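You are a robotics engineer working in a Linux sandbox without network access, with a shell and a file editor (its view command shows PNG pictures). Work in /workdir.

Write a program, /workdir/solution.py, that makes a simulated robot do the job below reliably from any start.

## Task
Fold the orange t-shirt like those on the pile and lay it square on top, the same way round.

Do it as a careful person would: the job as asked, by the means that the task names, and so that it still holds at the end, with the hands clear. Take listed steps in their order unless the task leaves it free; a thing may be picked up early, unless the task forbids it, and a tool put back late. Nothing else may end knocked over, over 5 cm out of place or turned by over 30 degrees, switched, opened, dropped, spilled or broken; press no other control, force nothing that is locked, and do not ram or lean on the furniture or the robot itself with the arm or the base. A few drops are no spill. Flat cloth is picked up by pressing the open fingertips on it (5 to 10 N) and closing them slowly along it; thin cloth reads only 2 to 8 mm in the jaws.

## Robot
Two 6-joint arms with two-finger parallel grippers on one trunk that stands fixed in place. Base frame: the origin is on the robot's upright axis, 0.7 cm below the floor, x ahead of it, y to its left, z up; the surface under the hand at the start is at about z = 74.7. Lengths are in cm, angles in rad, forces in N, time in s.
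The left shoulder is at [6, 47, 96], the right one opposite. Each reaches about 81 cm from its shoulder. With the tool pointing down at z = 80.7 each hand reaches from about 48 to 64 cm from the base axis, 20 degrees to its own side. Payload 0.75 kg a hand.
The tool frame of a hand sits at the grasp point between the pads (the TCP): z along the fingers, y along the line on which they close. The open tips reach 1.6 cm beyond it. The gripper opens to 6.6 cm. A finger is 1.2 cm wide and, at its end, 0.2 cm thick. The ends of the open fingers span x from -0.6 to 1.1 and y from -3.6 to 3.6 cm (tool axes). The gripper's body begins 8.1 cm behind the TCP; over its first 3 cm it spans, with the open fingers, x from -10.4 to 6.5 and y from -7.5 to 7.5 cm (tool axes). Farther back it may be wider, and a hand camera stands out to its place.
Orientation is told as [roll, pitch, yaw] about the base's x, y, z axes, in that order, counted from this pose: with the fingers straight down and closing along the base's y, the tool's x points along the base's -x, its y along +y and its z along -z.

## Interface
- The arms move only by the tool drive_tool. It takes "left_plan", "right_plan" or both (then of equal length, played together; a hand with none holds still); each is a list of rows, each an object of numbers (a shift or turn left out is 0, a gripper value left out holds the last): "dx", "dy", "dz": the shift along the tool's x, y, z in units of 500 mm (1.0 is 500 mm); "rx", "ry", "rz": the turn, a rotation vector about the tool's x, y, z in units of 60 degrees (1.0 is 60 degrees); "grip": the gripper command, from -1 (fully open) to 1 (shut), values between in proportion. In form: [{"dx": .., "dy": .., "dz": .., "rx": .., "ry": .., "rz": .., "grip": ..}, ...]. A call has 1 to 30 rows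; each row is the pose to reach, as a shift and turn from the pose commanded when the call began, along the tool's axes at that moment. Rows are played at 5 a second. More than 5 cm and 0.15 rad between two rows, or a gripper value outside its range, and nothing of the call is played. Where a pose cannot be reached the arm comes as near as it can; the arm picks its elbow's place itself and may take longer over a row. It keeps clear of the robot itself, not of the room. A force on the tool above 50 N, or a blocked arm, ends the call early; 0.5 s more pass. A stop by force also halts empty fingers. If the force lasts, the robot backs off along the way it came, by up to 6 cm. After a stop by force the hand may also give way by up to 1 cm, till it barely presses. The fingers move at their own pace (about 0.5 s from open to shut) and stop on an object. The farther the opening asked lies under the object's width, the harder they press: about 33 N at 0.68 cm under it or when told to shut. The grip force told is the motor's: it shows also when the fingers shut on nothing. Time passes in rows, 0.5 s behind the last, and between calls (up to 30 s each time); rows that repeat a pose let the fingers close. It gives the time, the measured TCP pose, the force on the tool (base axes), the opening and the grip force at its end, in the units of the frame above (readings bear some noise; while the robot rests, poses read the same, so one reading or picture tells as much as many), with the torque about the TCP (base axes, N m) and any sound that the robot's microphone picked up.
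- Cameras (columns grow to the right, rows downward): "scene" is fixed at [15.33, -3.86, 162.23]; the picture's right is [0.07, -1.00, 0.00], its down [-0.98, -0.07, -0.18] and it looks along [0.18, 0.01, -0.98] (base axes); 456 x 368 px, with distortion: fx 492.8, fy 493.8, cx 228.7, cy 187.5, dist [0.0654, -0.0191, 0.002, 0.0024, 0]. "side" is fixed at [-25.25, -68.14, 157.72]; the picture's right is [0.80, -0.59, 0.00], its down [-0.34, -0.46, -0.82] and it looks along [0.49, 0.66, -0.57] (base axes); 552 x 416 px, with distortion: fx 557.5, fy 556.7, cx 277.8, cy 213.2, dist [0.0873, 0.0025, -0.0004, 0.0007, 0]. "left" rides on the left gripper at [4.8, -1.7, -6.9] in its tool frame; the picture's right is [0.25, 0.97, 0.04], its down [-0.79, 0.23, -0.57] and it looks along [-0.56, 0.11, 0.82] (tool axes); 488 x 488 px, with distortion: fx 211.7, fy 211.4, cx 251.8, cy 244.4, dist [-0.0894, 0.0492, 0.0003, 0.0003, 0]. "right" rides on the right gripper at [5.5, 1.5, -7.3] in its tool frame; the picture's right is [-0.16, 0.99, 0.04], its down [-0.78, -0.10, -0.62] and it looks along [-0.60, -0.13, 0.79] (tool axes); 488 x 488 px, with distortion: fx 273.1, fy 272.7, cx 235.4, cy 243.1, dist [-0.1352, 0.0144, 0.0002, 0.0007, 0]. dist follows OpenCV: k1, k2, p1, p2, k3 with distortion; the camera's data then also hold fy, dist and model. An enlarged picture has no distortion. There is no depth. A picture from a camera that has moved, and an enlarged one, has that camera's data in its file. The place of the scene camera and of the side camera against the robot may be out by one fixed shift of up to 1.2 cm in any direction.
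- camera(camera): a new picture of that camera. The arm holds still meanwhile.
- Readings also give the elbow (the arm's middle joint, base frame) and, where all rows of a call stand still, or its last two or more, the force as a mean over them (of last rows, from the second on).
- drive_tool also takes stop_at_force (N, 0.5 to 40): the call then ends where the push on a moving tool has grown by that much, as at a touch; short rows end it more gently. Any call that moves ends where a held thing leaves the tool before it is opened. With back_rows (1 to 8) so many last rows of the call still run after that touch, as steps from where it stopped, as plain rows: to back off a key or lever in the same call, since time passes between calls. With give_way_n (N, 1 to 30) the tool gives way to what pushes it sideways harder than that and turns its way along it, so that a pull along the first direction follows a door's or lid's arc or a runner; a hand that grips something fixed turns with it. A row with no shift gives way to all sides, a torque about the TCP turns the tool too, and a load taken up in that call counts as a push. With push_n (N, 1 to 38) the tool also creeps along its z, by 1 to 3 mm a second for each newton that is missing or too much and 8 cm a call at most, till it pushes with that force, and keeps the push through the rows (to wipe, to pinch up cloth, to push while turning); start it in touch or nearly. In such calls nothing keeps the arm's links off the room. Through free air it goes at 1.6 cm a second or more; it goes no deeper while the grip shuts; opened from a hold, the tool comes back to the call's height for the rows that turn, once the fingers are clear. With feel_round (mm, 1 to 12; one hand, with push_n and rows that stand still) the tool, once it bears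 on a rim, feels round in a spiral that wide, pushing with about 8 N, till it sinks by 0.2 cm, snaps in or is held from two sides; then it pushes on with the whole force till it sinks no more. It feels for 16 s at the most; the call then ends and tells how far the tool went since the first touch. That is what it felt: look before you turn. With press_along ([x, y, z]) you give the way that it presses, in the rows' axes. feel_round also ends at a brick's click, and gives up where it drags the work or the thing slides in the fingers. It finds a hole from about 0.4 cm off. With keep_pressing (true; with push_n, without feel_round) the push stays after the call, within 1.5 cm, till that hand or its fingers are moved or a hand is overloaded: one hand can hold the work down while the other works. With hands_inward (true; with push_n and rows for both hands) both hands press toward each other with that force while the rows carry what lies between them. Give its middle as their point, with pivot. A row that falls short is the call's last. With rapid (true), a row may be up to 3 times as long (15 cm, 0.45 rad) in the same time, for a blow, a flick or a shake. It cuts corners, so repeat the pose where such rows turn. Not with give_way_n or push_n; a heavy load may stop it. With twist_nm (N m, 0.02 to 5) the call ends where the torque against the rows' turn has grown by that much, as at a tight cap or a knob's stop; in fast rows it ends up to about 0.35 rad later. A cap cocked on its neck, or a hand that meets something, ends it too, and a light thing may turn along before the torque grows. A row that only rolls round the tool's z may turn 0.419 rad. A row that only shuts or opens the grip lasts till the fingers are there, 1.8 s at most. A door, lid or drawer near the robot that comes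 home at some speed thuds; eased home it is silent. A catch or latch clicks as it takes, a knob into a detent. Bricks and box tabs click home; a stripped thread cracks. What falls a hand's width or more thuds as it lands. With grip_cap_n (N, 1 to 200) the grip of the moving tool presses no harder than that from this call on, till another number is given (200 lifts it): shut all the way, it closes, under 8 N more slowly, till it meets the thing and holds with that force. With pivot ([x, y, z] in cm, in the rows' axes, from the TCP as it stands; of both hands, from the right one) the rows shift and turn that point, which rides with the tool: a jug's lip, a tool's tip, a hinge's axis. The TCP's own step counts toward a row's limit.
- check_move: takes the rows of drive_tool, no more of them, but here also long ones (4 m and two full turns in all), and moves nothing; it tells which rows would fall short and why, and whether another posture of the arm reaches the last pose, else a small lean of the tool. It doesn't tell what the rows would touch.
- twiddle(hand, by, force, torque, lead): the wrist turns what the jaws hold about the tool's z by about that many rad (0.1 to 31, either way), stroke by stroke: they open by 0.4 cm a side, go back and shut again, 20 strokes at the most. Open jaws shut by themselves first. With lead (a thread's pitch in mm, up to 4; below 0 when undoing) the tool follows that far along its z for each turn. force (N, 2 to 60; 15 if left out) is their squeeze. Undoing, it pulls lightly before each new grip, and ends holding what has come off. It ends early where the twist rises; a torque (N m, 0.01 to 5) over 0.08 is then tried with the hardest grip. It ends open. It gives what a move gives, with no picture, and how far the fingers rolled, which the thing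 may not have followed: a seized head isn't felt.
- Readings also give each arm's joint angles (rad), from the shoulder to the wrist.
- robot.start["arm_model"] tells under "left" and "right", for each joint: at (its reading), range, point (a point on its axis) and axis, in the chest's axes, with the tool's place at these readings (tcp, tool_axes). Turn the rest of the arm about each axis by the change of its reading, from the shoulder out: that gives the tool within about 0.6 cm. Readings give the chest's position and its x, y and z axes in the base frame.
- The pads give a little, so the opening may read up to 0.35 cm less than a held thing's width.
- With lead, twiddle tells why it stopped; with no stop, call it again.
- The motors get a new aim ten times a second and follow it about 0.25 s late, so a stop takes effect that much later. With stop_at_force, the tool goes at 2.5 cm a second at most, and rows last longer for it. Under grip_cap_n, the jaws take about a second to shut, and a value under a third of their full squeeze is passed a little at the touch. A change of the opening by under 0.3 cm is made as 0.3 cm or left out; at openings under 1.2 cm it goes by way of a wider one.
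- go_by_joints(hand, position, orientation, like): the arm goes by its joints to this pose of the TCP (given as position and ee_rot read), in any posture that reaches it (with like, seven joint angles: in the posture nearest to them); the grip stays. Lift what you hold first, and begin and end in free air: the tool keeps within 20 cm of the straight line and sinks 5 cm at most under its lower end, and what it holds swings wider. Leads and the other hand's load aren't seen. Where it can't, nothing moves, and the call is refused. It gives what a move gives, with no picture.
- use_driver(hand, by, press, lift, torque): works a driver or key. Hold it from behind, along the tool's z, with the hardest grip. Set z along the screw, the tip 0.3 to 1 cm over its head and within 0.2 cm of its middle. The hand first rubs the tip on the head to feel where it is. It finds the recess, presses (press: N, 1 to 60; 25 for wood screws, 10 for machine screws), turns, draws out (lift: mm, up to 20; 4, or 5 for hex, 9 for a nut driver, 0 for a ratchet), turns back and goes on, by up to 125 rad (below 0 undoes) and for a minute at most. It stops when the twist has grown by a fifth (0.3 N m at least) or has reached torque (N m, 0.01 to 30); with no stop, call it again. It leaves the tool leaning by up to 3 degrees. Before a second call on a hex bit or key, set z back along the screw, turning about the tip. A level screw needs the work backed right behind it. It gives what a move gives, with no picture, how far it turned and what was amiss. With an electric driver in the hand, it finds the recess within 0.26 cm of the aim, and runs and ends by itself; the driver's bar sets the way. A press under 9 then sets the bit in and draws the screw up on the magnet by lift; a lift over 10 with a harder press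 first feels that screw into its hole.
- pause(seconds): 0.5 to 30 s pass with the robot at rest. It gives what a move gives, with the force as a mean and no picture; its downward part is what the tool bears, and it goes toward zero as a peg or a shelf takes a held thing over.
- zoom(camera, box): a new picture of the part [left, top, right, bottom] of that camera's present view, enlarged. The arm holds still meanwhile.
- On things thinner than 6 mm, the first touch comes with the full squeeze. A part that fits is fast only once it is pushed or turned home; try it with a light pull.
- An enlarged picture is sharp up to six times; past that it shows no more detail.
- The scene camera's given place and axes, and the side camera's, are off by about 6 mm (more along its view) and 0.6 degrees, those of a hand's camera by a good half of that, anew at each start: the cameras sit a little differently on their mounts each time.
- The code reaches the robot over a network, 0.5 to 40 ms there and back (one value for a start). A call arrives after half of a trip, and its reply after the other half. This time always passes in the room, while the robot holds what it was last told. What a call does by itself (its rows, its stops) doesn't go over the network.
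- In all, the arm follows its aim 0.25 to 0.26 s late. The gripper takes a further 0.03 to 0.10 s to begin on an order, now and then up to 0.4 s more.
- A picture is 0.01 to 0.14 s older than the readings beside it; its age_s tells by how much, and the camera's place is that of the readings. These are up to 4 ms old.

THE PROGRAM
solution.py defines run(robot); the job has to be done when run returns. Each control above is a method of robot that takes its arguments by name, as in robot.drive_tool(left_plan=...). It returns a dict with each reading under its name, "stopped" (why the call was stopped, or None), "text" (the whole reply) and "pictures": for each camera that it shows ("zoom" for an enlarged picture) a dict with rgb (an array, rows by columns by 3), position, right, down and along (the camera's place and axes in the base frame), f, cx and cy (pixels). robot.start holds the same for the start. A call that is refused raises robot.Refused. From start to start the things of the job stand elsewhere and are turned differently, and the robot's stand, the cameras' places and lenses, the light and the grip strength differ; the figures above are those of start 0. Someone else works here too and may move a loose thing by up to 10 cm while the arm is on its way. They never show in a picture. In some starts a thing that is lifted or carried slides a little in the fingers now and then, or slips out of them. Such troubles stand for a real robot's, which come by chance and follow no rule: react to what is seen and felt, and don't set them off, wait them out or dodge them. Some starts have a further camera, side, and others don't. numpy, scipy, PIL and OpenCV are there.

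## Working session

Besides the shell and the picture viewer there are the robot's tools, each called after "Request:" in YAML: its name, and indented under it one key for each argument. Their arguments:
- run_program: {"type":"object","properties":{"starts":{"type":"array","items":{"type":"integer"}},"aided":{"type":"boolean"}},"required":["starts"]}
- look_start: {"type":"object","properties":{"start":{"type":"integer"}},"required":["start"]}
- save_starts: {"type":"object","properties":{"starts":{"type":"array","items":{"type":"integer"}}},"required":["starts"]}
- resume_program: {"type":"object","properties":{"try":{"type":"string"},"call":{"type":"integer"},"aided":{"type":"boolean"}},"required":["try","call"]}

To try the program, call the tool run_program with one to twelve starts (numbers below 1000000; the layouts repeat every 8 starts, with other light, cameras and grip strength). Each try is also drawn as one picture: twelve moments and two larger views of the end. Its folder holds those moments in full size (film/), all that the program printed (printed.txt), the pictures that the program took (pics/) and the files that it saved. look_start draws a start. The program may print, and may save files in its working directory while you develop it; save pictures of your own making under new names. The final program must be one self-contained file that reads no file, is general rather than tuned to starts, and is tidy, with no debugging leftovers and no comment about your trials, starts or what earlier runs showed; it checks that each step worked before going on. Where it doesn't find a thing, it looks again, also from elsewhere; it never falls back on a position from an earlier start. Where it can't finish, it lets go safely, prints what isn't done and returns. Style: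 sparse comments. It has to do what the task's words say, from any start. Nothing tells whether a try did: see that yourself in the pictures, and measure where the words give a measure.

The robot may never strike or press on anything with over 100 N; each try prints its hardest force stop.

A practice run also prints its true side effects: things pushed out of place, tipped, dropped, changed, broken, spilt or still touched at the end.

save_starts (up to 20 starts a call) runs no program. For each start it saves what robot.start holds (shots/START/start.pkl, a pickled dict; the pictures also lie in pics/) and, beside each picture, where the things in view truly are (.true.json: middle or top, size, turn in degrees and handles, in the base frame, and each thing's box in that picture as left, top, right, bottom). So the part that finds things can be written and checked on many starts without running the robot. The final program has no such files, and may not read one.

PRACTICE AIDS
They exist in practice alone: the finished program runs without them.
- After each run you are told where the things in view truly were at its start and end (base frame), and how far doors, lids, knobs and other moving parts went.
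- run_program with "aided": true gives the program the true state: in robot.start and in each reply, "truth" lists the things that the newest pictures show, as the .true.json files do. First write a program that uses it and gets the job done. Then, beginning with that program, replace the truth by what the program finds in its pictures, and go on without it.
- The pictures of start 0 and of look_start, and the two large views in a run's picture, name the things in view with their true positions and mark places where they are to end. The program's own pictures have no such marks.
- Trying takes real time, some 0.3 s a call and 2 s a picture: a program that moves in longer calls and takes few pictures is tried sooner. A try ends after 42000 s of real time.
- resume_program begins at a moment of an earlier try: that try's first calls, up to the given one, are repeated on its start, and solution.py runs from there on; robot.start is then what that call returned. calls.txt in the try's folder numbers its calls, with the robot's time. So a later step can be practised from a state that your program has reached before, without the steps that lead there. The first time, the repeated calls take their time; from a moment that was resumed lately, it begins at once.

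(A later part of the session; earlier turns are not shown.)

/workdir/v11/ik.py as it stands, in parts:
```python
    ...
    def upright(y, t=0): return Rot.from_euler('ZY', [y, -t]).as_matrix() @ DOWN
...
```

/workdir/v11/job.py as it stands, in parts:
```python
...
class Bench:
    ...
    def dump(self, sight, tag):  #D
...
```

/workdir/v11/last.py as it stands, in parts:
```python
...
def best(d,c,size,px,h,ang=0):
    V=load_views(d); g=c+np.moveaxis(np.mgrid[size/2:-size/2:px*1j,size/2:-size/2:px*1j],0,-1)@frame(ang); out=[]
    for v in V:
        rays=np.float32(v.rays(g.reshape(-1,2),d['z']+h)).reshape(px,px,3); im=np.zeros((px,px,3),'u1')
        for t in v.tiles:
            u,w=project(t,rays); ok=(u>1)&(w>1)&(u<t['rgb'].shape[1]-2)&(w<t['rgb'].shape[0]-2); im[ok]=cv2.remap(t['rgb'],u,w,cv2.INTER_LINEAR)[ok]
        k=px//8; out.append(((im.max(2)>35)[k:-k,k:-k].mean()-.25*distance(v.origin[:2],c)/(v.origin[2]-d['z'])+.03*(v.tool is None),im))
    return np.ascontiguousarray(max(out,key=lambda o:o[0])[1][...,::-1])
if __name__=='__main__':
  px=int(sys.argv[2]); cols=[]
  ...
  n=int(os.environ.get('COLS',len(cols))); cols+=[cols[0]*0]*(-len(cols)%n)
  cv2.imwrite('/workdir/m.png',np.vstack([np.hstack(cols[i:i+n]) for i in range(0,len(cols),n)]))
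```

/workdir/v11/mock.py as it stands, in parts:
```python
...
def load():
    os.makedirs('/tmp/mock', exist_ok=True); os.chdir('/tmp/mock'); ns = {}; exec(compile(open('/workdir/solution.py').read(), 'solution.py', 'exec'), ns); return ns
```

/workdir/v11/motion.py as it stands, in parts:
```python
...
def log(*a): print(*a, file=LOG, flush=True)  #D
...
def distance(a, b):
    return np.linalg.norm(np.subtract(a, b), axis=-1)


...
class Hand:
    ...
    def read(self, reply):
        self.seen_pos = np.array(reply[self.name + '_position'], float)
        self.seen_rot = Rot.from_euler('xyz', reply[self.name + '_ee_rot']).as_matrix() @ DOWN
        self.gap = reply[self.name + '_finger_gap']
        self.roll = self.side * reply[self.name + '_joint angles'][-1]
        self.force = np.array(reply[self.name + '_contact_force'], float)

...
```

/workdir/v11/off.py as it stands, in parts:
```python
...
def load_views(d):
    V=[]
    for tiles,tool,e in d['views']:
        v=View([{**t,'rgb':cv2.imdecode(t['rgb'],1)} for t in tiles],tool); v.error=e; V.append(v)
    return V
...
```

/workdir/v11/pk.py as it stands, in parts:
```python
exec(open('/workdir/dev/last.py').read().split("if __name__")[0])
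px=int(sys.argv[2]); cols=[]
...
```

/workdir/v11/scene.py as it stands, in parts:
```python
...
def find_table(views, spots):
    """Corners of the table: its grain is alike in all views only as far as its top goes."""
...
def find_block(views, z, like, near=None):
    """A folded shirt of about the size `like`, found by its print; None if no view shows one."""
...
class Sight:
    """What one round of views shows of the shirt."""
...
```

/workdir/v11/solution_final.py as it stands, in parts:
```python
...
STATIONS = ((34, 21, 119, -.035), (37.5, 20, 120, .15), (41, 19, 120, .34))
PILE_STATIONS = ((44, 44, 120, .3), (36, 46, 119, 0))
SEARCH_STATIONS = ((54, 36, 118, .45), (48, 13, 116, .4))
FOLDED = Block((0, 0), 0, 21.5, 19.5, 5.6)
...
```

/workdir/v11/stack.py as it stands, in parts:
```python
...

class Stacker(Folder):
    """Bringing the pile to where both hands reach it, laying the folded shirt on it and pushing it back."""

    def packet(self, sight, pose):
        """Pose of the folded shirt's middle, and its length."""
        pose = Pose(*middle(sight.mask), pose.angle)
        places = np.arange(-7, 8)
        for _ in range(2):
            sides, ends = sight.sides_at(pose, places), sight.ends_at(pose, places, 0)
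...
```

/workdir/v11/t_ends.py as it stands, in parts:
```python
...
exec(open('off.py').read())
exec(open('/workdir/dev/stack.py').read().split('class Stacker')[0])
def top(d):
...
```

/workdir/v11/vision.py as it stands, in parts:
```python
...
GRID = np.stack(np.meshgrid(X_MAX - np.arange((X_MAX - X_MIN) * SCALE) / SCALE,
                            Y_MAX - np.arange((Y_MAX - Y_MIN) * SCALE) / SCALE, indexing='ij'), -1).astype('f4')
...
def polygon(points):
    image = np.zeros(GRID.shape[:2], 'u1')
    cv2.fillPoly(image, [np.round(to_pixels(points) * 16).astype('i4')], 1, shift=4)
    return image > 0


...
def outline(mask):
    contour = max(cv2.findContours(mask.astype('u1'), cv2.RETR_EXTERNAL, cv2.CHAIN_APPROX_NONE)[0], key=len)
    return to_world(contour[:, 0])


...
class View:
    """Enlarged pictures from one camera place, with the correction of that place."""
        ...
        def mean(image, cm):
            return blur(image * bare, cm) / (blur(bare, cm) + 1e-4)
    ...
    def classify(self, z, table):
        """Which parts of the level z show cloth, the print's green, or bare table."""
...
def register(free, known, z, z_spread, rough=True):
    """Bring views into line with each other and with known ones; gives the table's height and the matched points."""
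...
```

```bash
cd /workdir/dev; cat > rebuild.py <<'E'
# rebuild.py RUN [starts]: look pkls from the pictures of a run without debug output
import sys,json; A=sys.argv[1:]
exec(open('/workdir/dev/off.py').read())
TOP={0:79.6,1:79.7,2:78.6,3:78.9,4:78.9,5:78.7,6:78.2,7:78.1}
import re
Z={}
for f in glob.glob('/workdir/runs/05[56]_*/log.txt'):
    Z.setdefault(int(f.split('start')[1][:3])%8,[]).append(float(re.search(r'table z ([\d.]+)',open(f).read()).group(1)))
for D in sorted(glob.glob(f'/workdir/runs/{A[0]}_*')):
    k=int(D.split('start')[1])
    if A[1:] and str(k) not in A[1:]: continue
    eye=json.load(open(D+'/pics/000_scene.json'))['position']
    fs=sorted(glob.glob(D+'/pics/*_zoom.json'),key=lambda f:int(f.split('/')[-1].split('_')[0])); looks=[]; i=0
    while i+1<len(fs):
        if distance(json.load(open(fs[i]))['position'],eye)<.5: looks.append([fs[i:i+4]]); i+=4
        else: looks[-1].append(fs[i:i+2]); i+=2
    slots=[(s,h) for s in STATIONS for h in (1,-1)]+[(s,-1) for s in PILE_STATIONS]+[(s,h) for s in SEARCH_STATIONS for h in (1,-1)]
    known=None; pile=None; tags=[]
    for n,L in enumerate(looks):
        V=[]
        for j,files in enumerate(L):
            tiles=[{**json.load(open(f)),'rgb':cv2.imread(f[:-4]+'png')[...,::-1].copy()} for f in files]
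            tool=None
            if j:
                (x,y,z_,t),h=slots[j-1]; R=upright(0,t); tool=(np.array(tiles[0]['position'])-R@([4.8,-1.7,-6.9] if h>0 else [5.5,1.5,-7.3]),R)
            V.append(View(tiles,tool))
        if known is None:
            known=V; z,links=register(V,[],74.7,2); table=find_table(V,np.concatenate([p[:,0] for _,_,p in links])); top=polygon(table); z=np.mean(Z[k%8]); register(V,[],z,.1,rough=False)
        for v,kv in zip(V,known): v.error=kv.error
        for v in V: v.classify(z,top)
        if len(V)>7: pile=find_block(V,z,FOLDED) or pile
        s=Sight(V,z,top,pile)
        tag=('lain' if abs(pile.centre[1]+16)<3.5 and pile.centre[0]<46 else 'glance') if len(V)==1 else 'top' if s.area<150 and len(V)==7 else 'pushed' if s.area<150 else 'packet' if s.area<560 and s.area>.85*cv2.contourArea(cv2.boxPoints(cv2.minAreaRect(np.float32(outline(s.mask))))) else 'open'
        tags.append(f'{n}{tag[:2]}')
        pack=[([{q:(cv2.imencode('.jpg',w,[cv2.IMWRITE_JPEG_QUALITY,96])[1] if q=='rgb' else w) for q,w in tile.items()} for tile in v.tiles],v.tool,v.error) for v in V]
        pickle.dump(dict(views=pack,z=z,table=table,pile=pile.__dict__,truth=[],mask=np.packbits(s.mask),call=int(L[0][0].split('/')[-1].split('_')[0])),open(D+'/look%02d_%s.pkl'%(n,tag),'wb'))
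        W=[v.seen*(1/(1+(distance(GRID,v.origin[:2])/(v.origin[2]-z)*3)**2))**4*(v.rgb.max(2)>40) for v in V]
        im=(sum(v.rgb*w[...,None] for v,w in zip(V,W))/np.maximum(sum(W),1e-12)[...,None]).clip(0,255).astype('u1'); cv2.imwrite(D+'/look%02d_%s.jpg'%(n,tag),im[...,::-1])
    print(k,*tags,flush=True)
E
export OMP_NUM_THREADS=1 OPENBLAS_NUM_THREADS=1; (python3 rebuild.py 057 202 205 200 201 204 > /tmp/r1.txt 2>&1 &  python3 rebuild.py 057 207 209 208 206 203 > /tmp/r2.txt 2>&1; wait); cat /tmp/r1.txt /tmp/r2.txt
```

```text
200 0op 1op 2op 3gl 4op 5gl 6op 7op 8gl 9op 10op 11op 12gl 13pa 14pa 15pa 16gl 17pa 18pu
201 0op 1op 2op 3op 4gl 5op 6gl 7op 8gl 9op 10gl 11op 12gl 13op 14op 15op 16gl 17op 18op 19pa 20gl 21gl 22pa 23pu
202 0op 1op 2op 3gl 4op 5gl 6op 7gl 8op 9gl 10op 11op 12gl 13op 14op 15op 16op 17gl 18pa 19op 20op 21gl 22op 23op 24op 25op 26pa 27pa 28op 29op 30gl 31op 32gl 33op 34op 35gl 36op 37op 38op 39op 40gl 41pa 42pa 43pa 44gl 45gl 46pa 47pa 48pa 49pa 50pa 51pa 52op 53op 54gl 55op 56gl 57op 58gl 59op 60gl 61op 62op 63gl 64op 65gl 66op 67gl 68op 69gl 70op 71op 72op 73op 74op 75op 76op 77gl 78op 79gl 80op 81gl 82op 83op 84gl 85op
204 0op 1op 2op 3gl 4op 5op 6op 7gl 8op 9op 10op 11gl 12op 13op 14pa 15gl 16gl 17gl 18op 19op 20op 21pa 22pa 23op 24op 25gl 26op 27gl 28op 29op 30op 31op 32gl 33pa 34pa 35pa 36gl 37gl 38pa 39pa 40pu
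205 0op 1op 2op 3gl 4op 5gl 6op 7op 8op 9gl 10op 11gl 12op 13op 14op 15op 16op 17op 18gl 19op 20op 21gl 22op 23gl 24op 25gl 26op 27op 28op 29gl 30pa 31pa 32pa 33gl 34gl 35pa 36pa 37pa 38pa 39op 40op 41gl 42op 43op 44gl 45op 46gl 47op 48op 49gl 50op 51op 52op 53gl 54pa 55pa 56pa 57gl 58gl 59pa 60pa 61pa 62pa 63op 64op 65gl 66op 67op 68gl 69op 70op 71op 72op 73gl 74pa 75pa 76pa 77gl
203 0op 1op 2gl 3op 4gl 5op 6op 7gl 8op 9op 10op 11op 12op 13gl 14pa 15pa 16pa 17pa 18op 19op 20gl 21op 22gl 23op 24gl 25op 26gl 27op 28gl 29op 30op 31gl 32op 33gl 34op 35op 36op 37op 38gl 39op 40op 41gl 42op 43op 44op 45op 46op 47gl 48pa 49pa 50pa 51gl 52gl 53pa 54pa 55pu 56pu 57pu 58pu 59pu 60pu
206 0op 1op 2op 3gl 4op 5gl 6op 7gl 8op 9gl 10op 11op 12op 13op 14op 15gl 16op 17gl 18op 19gl 20op 21op 22gl 23op 24op 25gl 26op 27op 28op 29gl 30pa 31pa 32pa 33pa 34gl 35gl 36op 37pu 38pu
207 0op 1op 2op 3gl 4op 5gl 6op 7op 8gl 9op 10op 11op 12op 13op 14gl 15op 16op 17pa 18op 19gl 20gl 21gl 22op 23op 24op 25pa 26pa 27op 28op 29gl 30op 31gl 32op 33op 34gl 35op 36op 37op 38gl 39pa 40pa 41pa 42pa 43gl 44gl 45pa 46pa 47pa 48pa 49op 50op 51gl 52op 53gl 54op 55gl 56op 57gl 58op 59gl 60op 61gl 62op 63op 64op 65op 66op 67gl 68pa 69pa 70pa 71gl 72gl 73op 74op 75pa 76pa 77op 78op 79gl 80op 81gl
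208 0op 1op 2op 3gl 4op 5op 6gl 7op 8op 9op 10op 11gl 12pa 13pa 14pa 15gl 16gl 17op 18pa 19pu 20pu
209 0op 1op 2op 3gl 4op 5op 6gl 7op 8gl 9op 10gl 11op 12op 13gl 14op 15op 16gl 17op 18op 19op 20gl 21pa 22pa 23pa 24gl 25gl 26gl 27gl 28op 29pa 30pa 31pa 32op 33op 34gl 35op 36gl 37op 38op 39op 40gl 41op 42gl 43op 44op 45gl 46op 47gl 48op 49gl 50op 51op 52gl 53op 54gl 55op 56op 57op 58gl 59pa 60pa 61pa 62gl 63gl 64pa 65pa 66pa 67pa 68op 69op 70gl 71op 72gl 73op 74op 75gl 76op 77op 78op 79op 80op 81op 82op 83gl 84op 85gl 86op 87op 88op 89gl
```

```bash
cd /workdir/dev; cat > lays.py <<'E'
import sys; A=sys.argv[1:]; sys.argv=['x']
exec(open('/workdir/dev/last.py').read().split("if __name")[0])
exec(open('/workdir/dev/stack.py').read().split('class Stacker')[0])
# lays.py RUN px start:flat,strip,packet,lain,top,last ...
px=int(A[1]); cols=[]
for a in A[2:]:
    k,ns=a.split(':'); ns=[int(n) for n in ns.split(',')]
    get=lambda n: pickle.load(open(glob.glob(f'/workdir/runs/{A[0]}_start{k}/look{n:02d}_*.pkl')[0],'rb'))
    d=get(ns[2]); V=load_views(d); top=polygon(d['table'])
    for v in V: v.classify(d['z'],top)
    pile=find_block(V,d['z'],FOLDED); ims=[]
    for j,n in enumerate(ns):
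        d=get(n); mk=np.unpackbits(d['mask']).reshape(GRID.shape[:2])>0
        if j<2: im=best(d,np.array([52,0]),56,px,.5)
        elif j==2: im=best(d,np.array([pile.centre[0]+1,21]),32,px,1)
        elif len(d['views'])>7: im=best(d,d['pile']['centre'],32,px,7,d['pile']['angle'])
        else:
            im=best(d,pile.centre,32,px,7,pile.angle); uv=lambda l: tuple(int(x) for x in ((16-np.array(l)[::-1])/32*px))
            cv2.rectangle(im,uv([pile.length/2,pile.width/2]),uv([-pile.length/2,-pile.width/2]),(255,255,255),1)
        cv2.putText(im,f'{k} {n}',(2,12),0,.45,(255,255,255),1); ims.append(im)
    cols.append(np.vstack(ims))
cv2.imwrite('/workdir/m.png',np.hstack(cols))
E
python3 lays.py 057 240 200:9,11,15,16,17,18 201:13,15,19,21,22,23 203:44,46,50,52,53,60 204:29,31,35,37,38,40 206:26,28,33,35,36,38 208:8,10,14,16,17,20; cp ../m.png ../m1.png
python3 lays.py 057 195 202:14,16,20,21,22,24 202:37,39,43,45,46,48 204:8,10,14,17,18,20 205:26,28,32,34,35,36 205:50,52,56,58,59,60 207:11,13,18,21,22,24 207:35,37,42,44,45,46 207:64,66,70,72,73,74 209:17,19,23,27,28,29 209:55,57,61,63,64,65
```

```text
(no output)
```

View /workdir/m1.png

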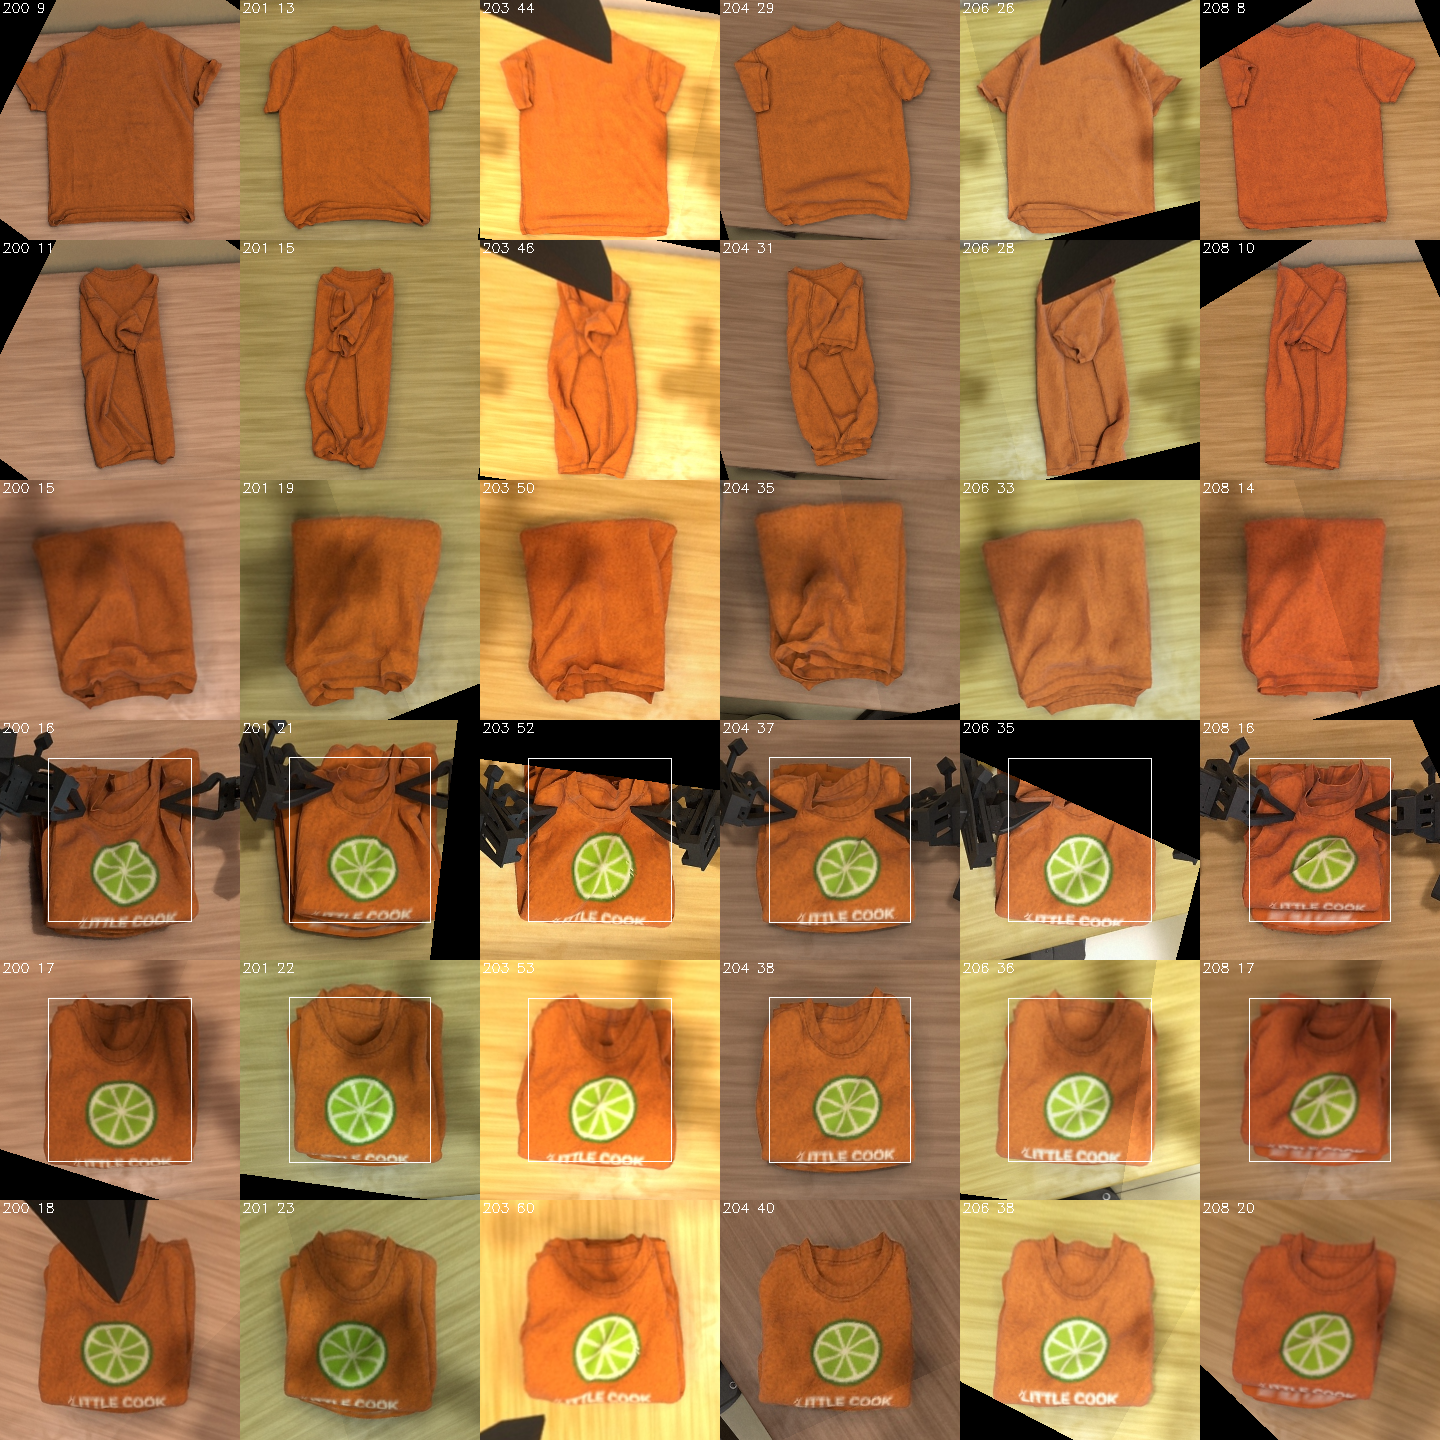

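View /workdir/m.png

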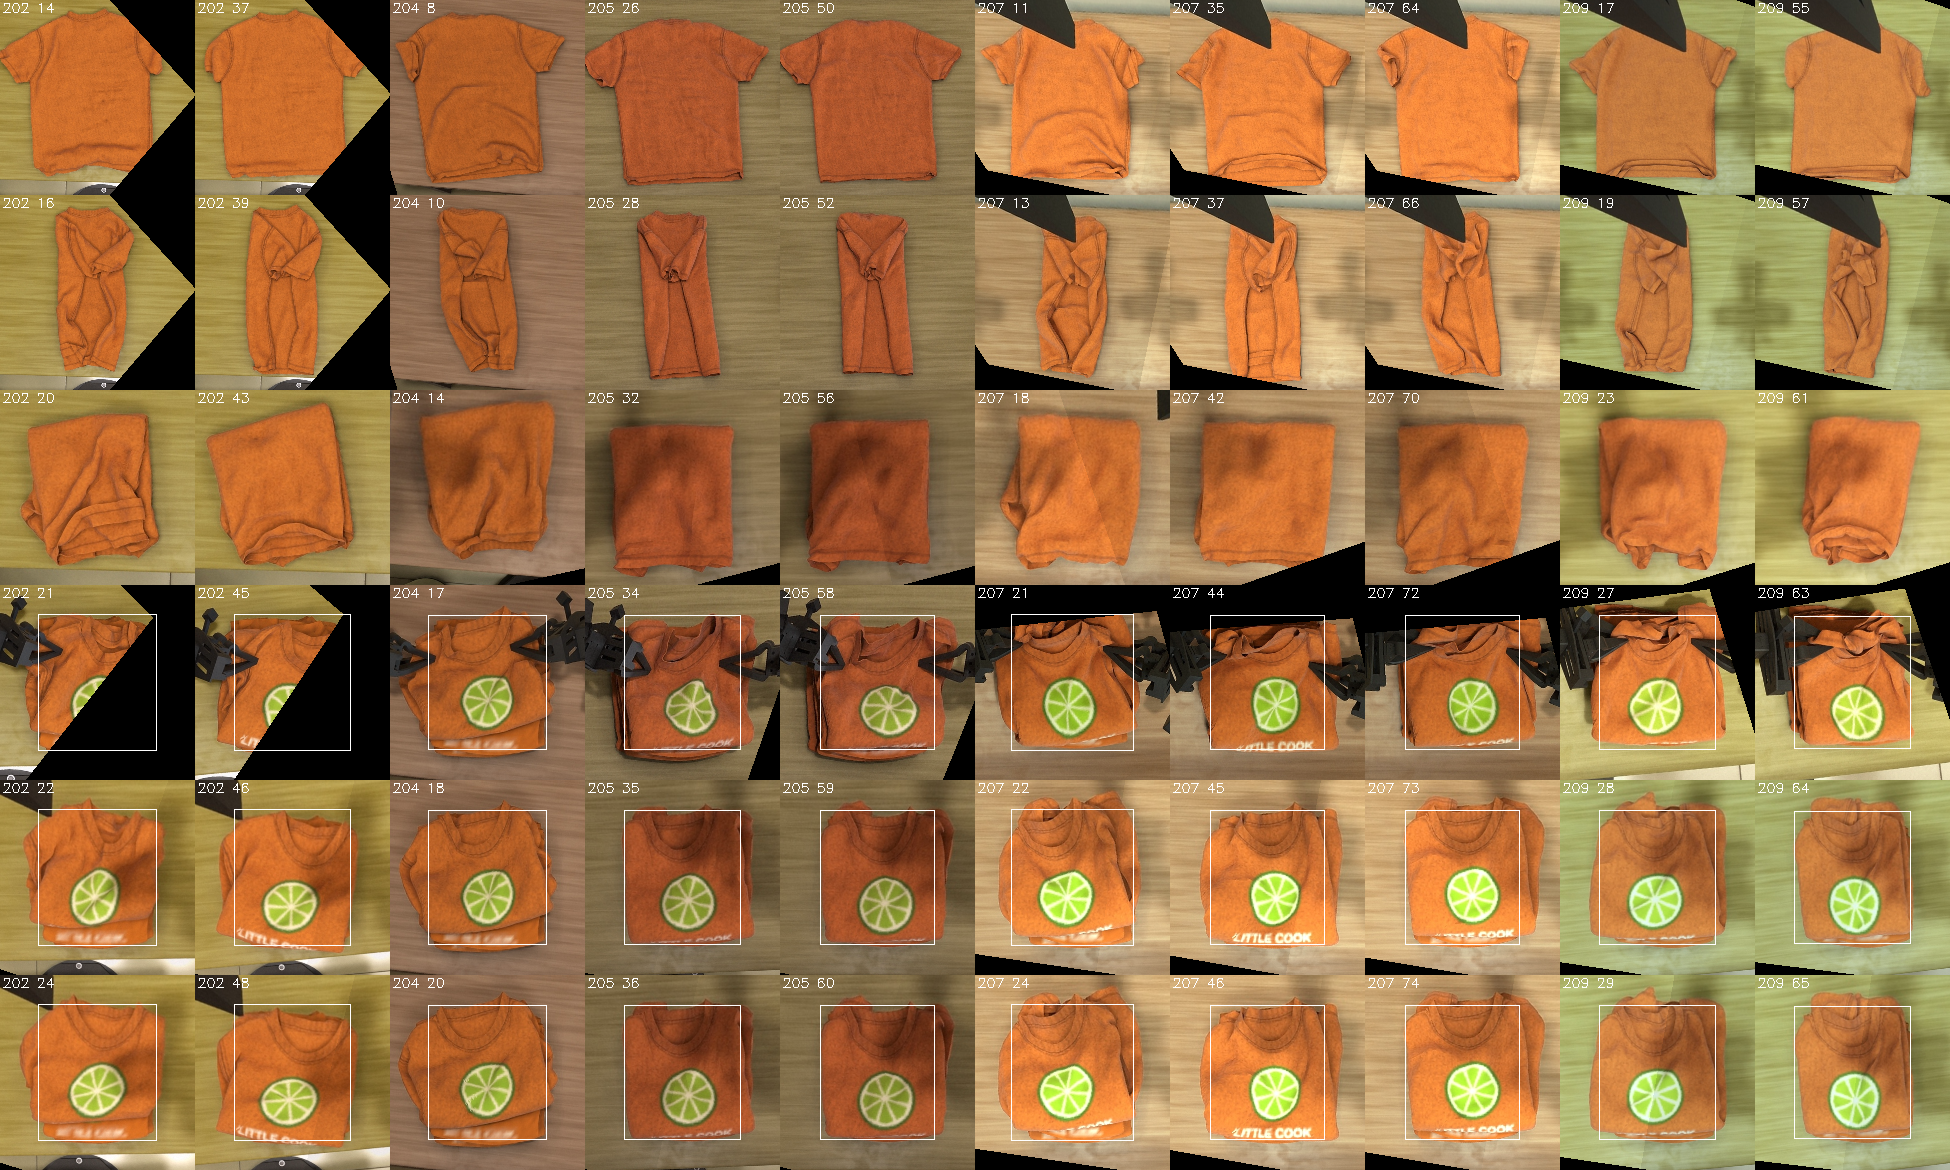

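```bash
cd /workdir; ls; wc -l dev/*.py solution.py; ls runs 2>/dev/null | tail -20
```

```text
dev
m.png
m1.png
m2.png
m_left.png
m_right.png
m_side.png
pics
runs
shots
solution.py
start0
v10
v11
v31
v4
v5
v6
v7
v8
v9
    17 dev/after.py
     7 dev/callno.py
     2 dev/cat.py
    14 dev/crop.py
     2 dev/ed.py
     5 dev/exp.py
    36 dev/exp5.py
    34 dev/exp6.py
    34 dev/exp7.py
    26 dev/exp8.py
     9 dev/exp9.py
    18 dev/final.py
   118 dev/fold.py
    25 dev/ik.py
   258 dev/job.py
     7 dev/known.py
    27 dev/last.py
    22 dev/lays.py
    18 dev/m2.py
   109 dev/main.py
    11 dev/many.py
    14 dev/mkknown.py
    83 dev/mock.py
    18 dev/mont.py
   216 dev/motion.py
    26 dev/off.py
    19 dev/pairs.py
    20 dev/pk.py
    10 dev/raw.py
    18 dev/raw2.py
    39 dev/rebuild.py
    11 dev/rows.py
   224 dev/scene.py
    20 dev/seq.py
    15 dev/shim.py
   112 dev/shirt.py
    10 dev/show.py
     6 dev/snaps.py
   374 dev/stack.py
    18 dev/t_ahead.py
    14 dev/t_body.py
    25 dev/t_corn.py
     9 dev/t_cov.py
    14 dev/t_cov2.py
    18 dev/t_diff.py
    20 dev/t_ends.py
    25 dev/t_exp.py
    52 dev/t_full.py
    17 dev/t_half.py
    11 dev/t_lag.py
    16 dev/t_lay.py
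    19 dev/t_lime.py
    13 dev/t_miss.py
    15 dev/t_mock.py
    23 dev/t_mock7.py
    13 dev/t_neck.py
     8 dev/t_pile.py
    18 dev/t_pile2.py
    11 dev/t_reach.py
    12 dev/t_rereg.py
     9 dev/t_roll.py
    15 dev/t_side.py
    20 dev/t_sl.py
    17 dev/t_st.py
    31 dev/t_st2.py
    19 dev/t_top.py
   146 dev/unfold.py
    24 dev/util.py
     1 dev/var.py
   233 dev/vision.py
  1712 solution.py
  4632 total
056_start158
056_start159
056_start160
056_start161
056_start162
056_start163
056_start164
056_start165
056_start166
056_start167
057_start200
057_start201
057_start202
057_start203
057_start204
057_start205
057_start206
057_start207
057_start208
057_start209
```

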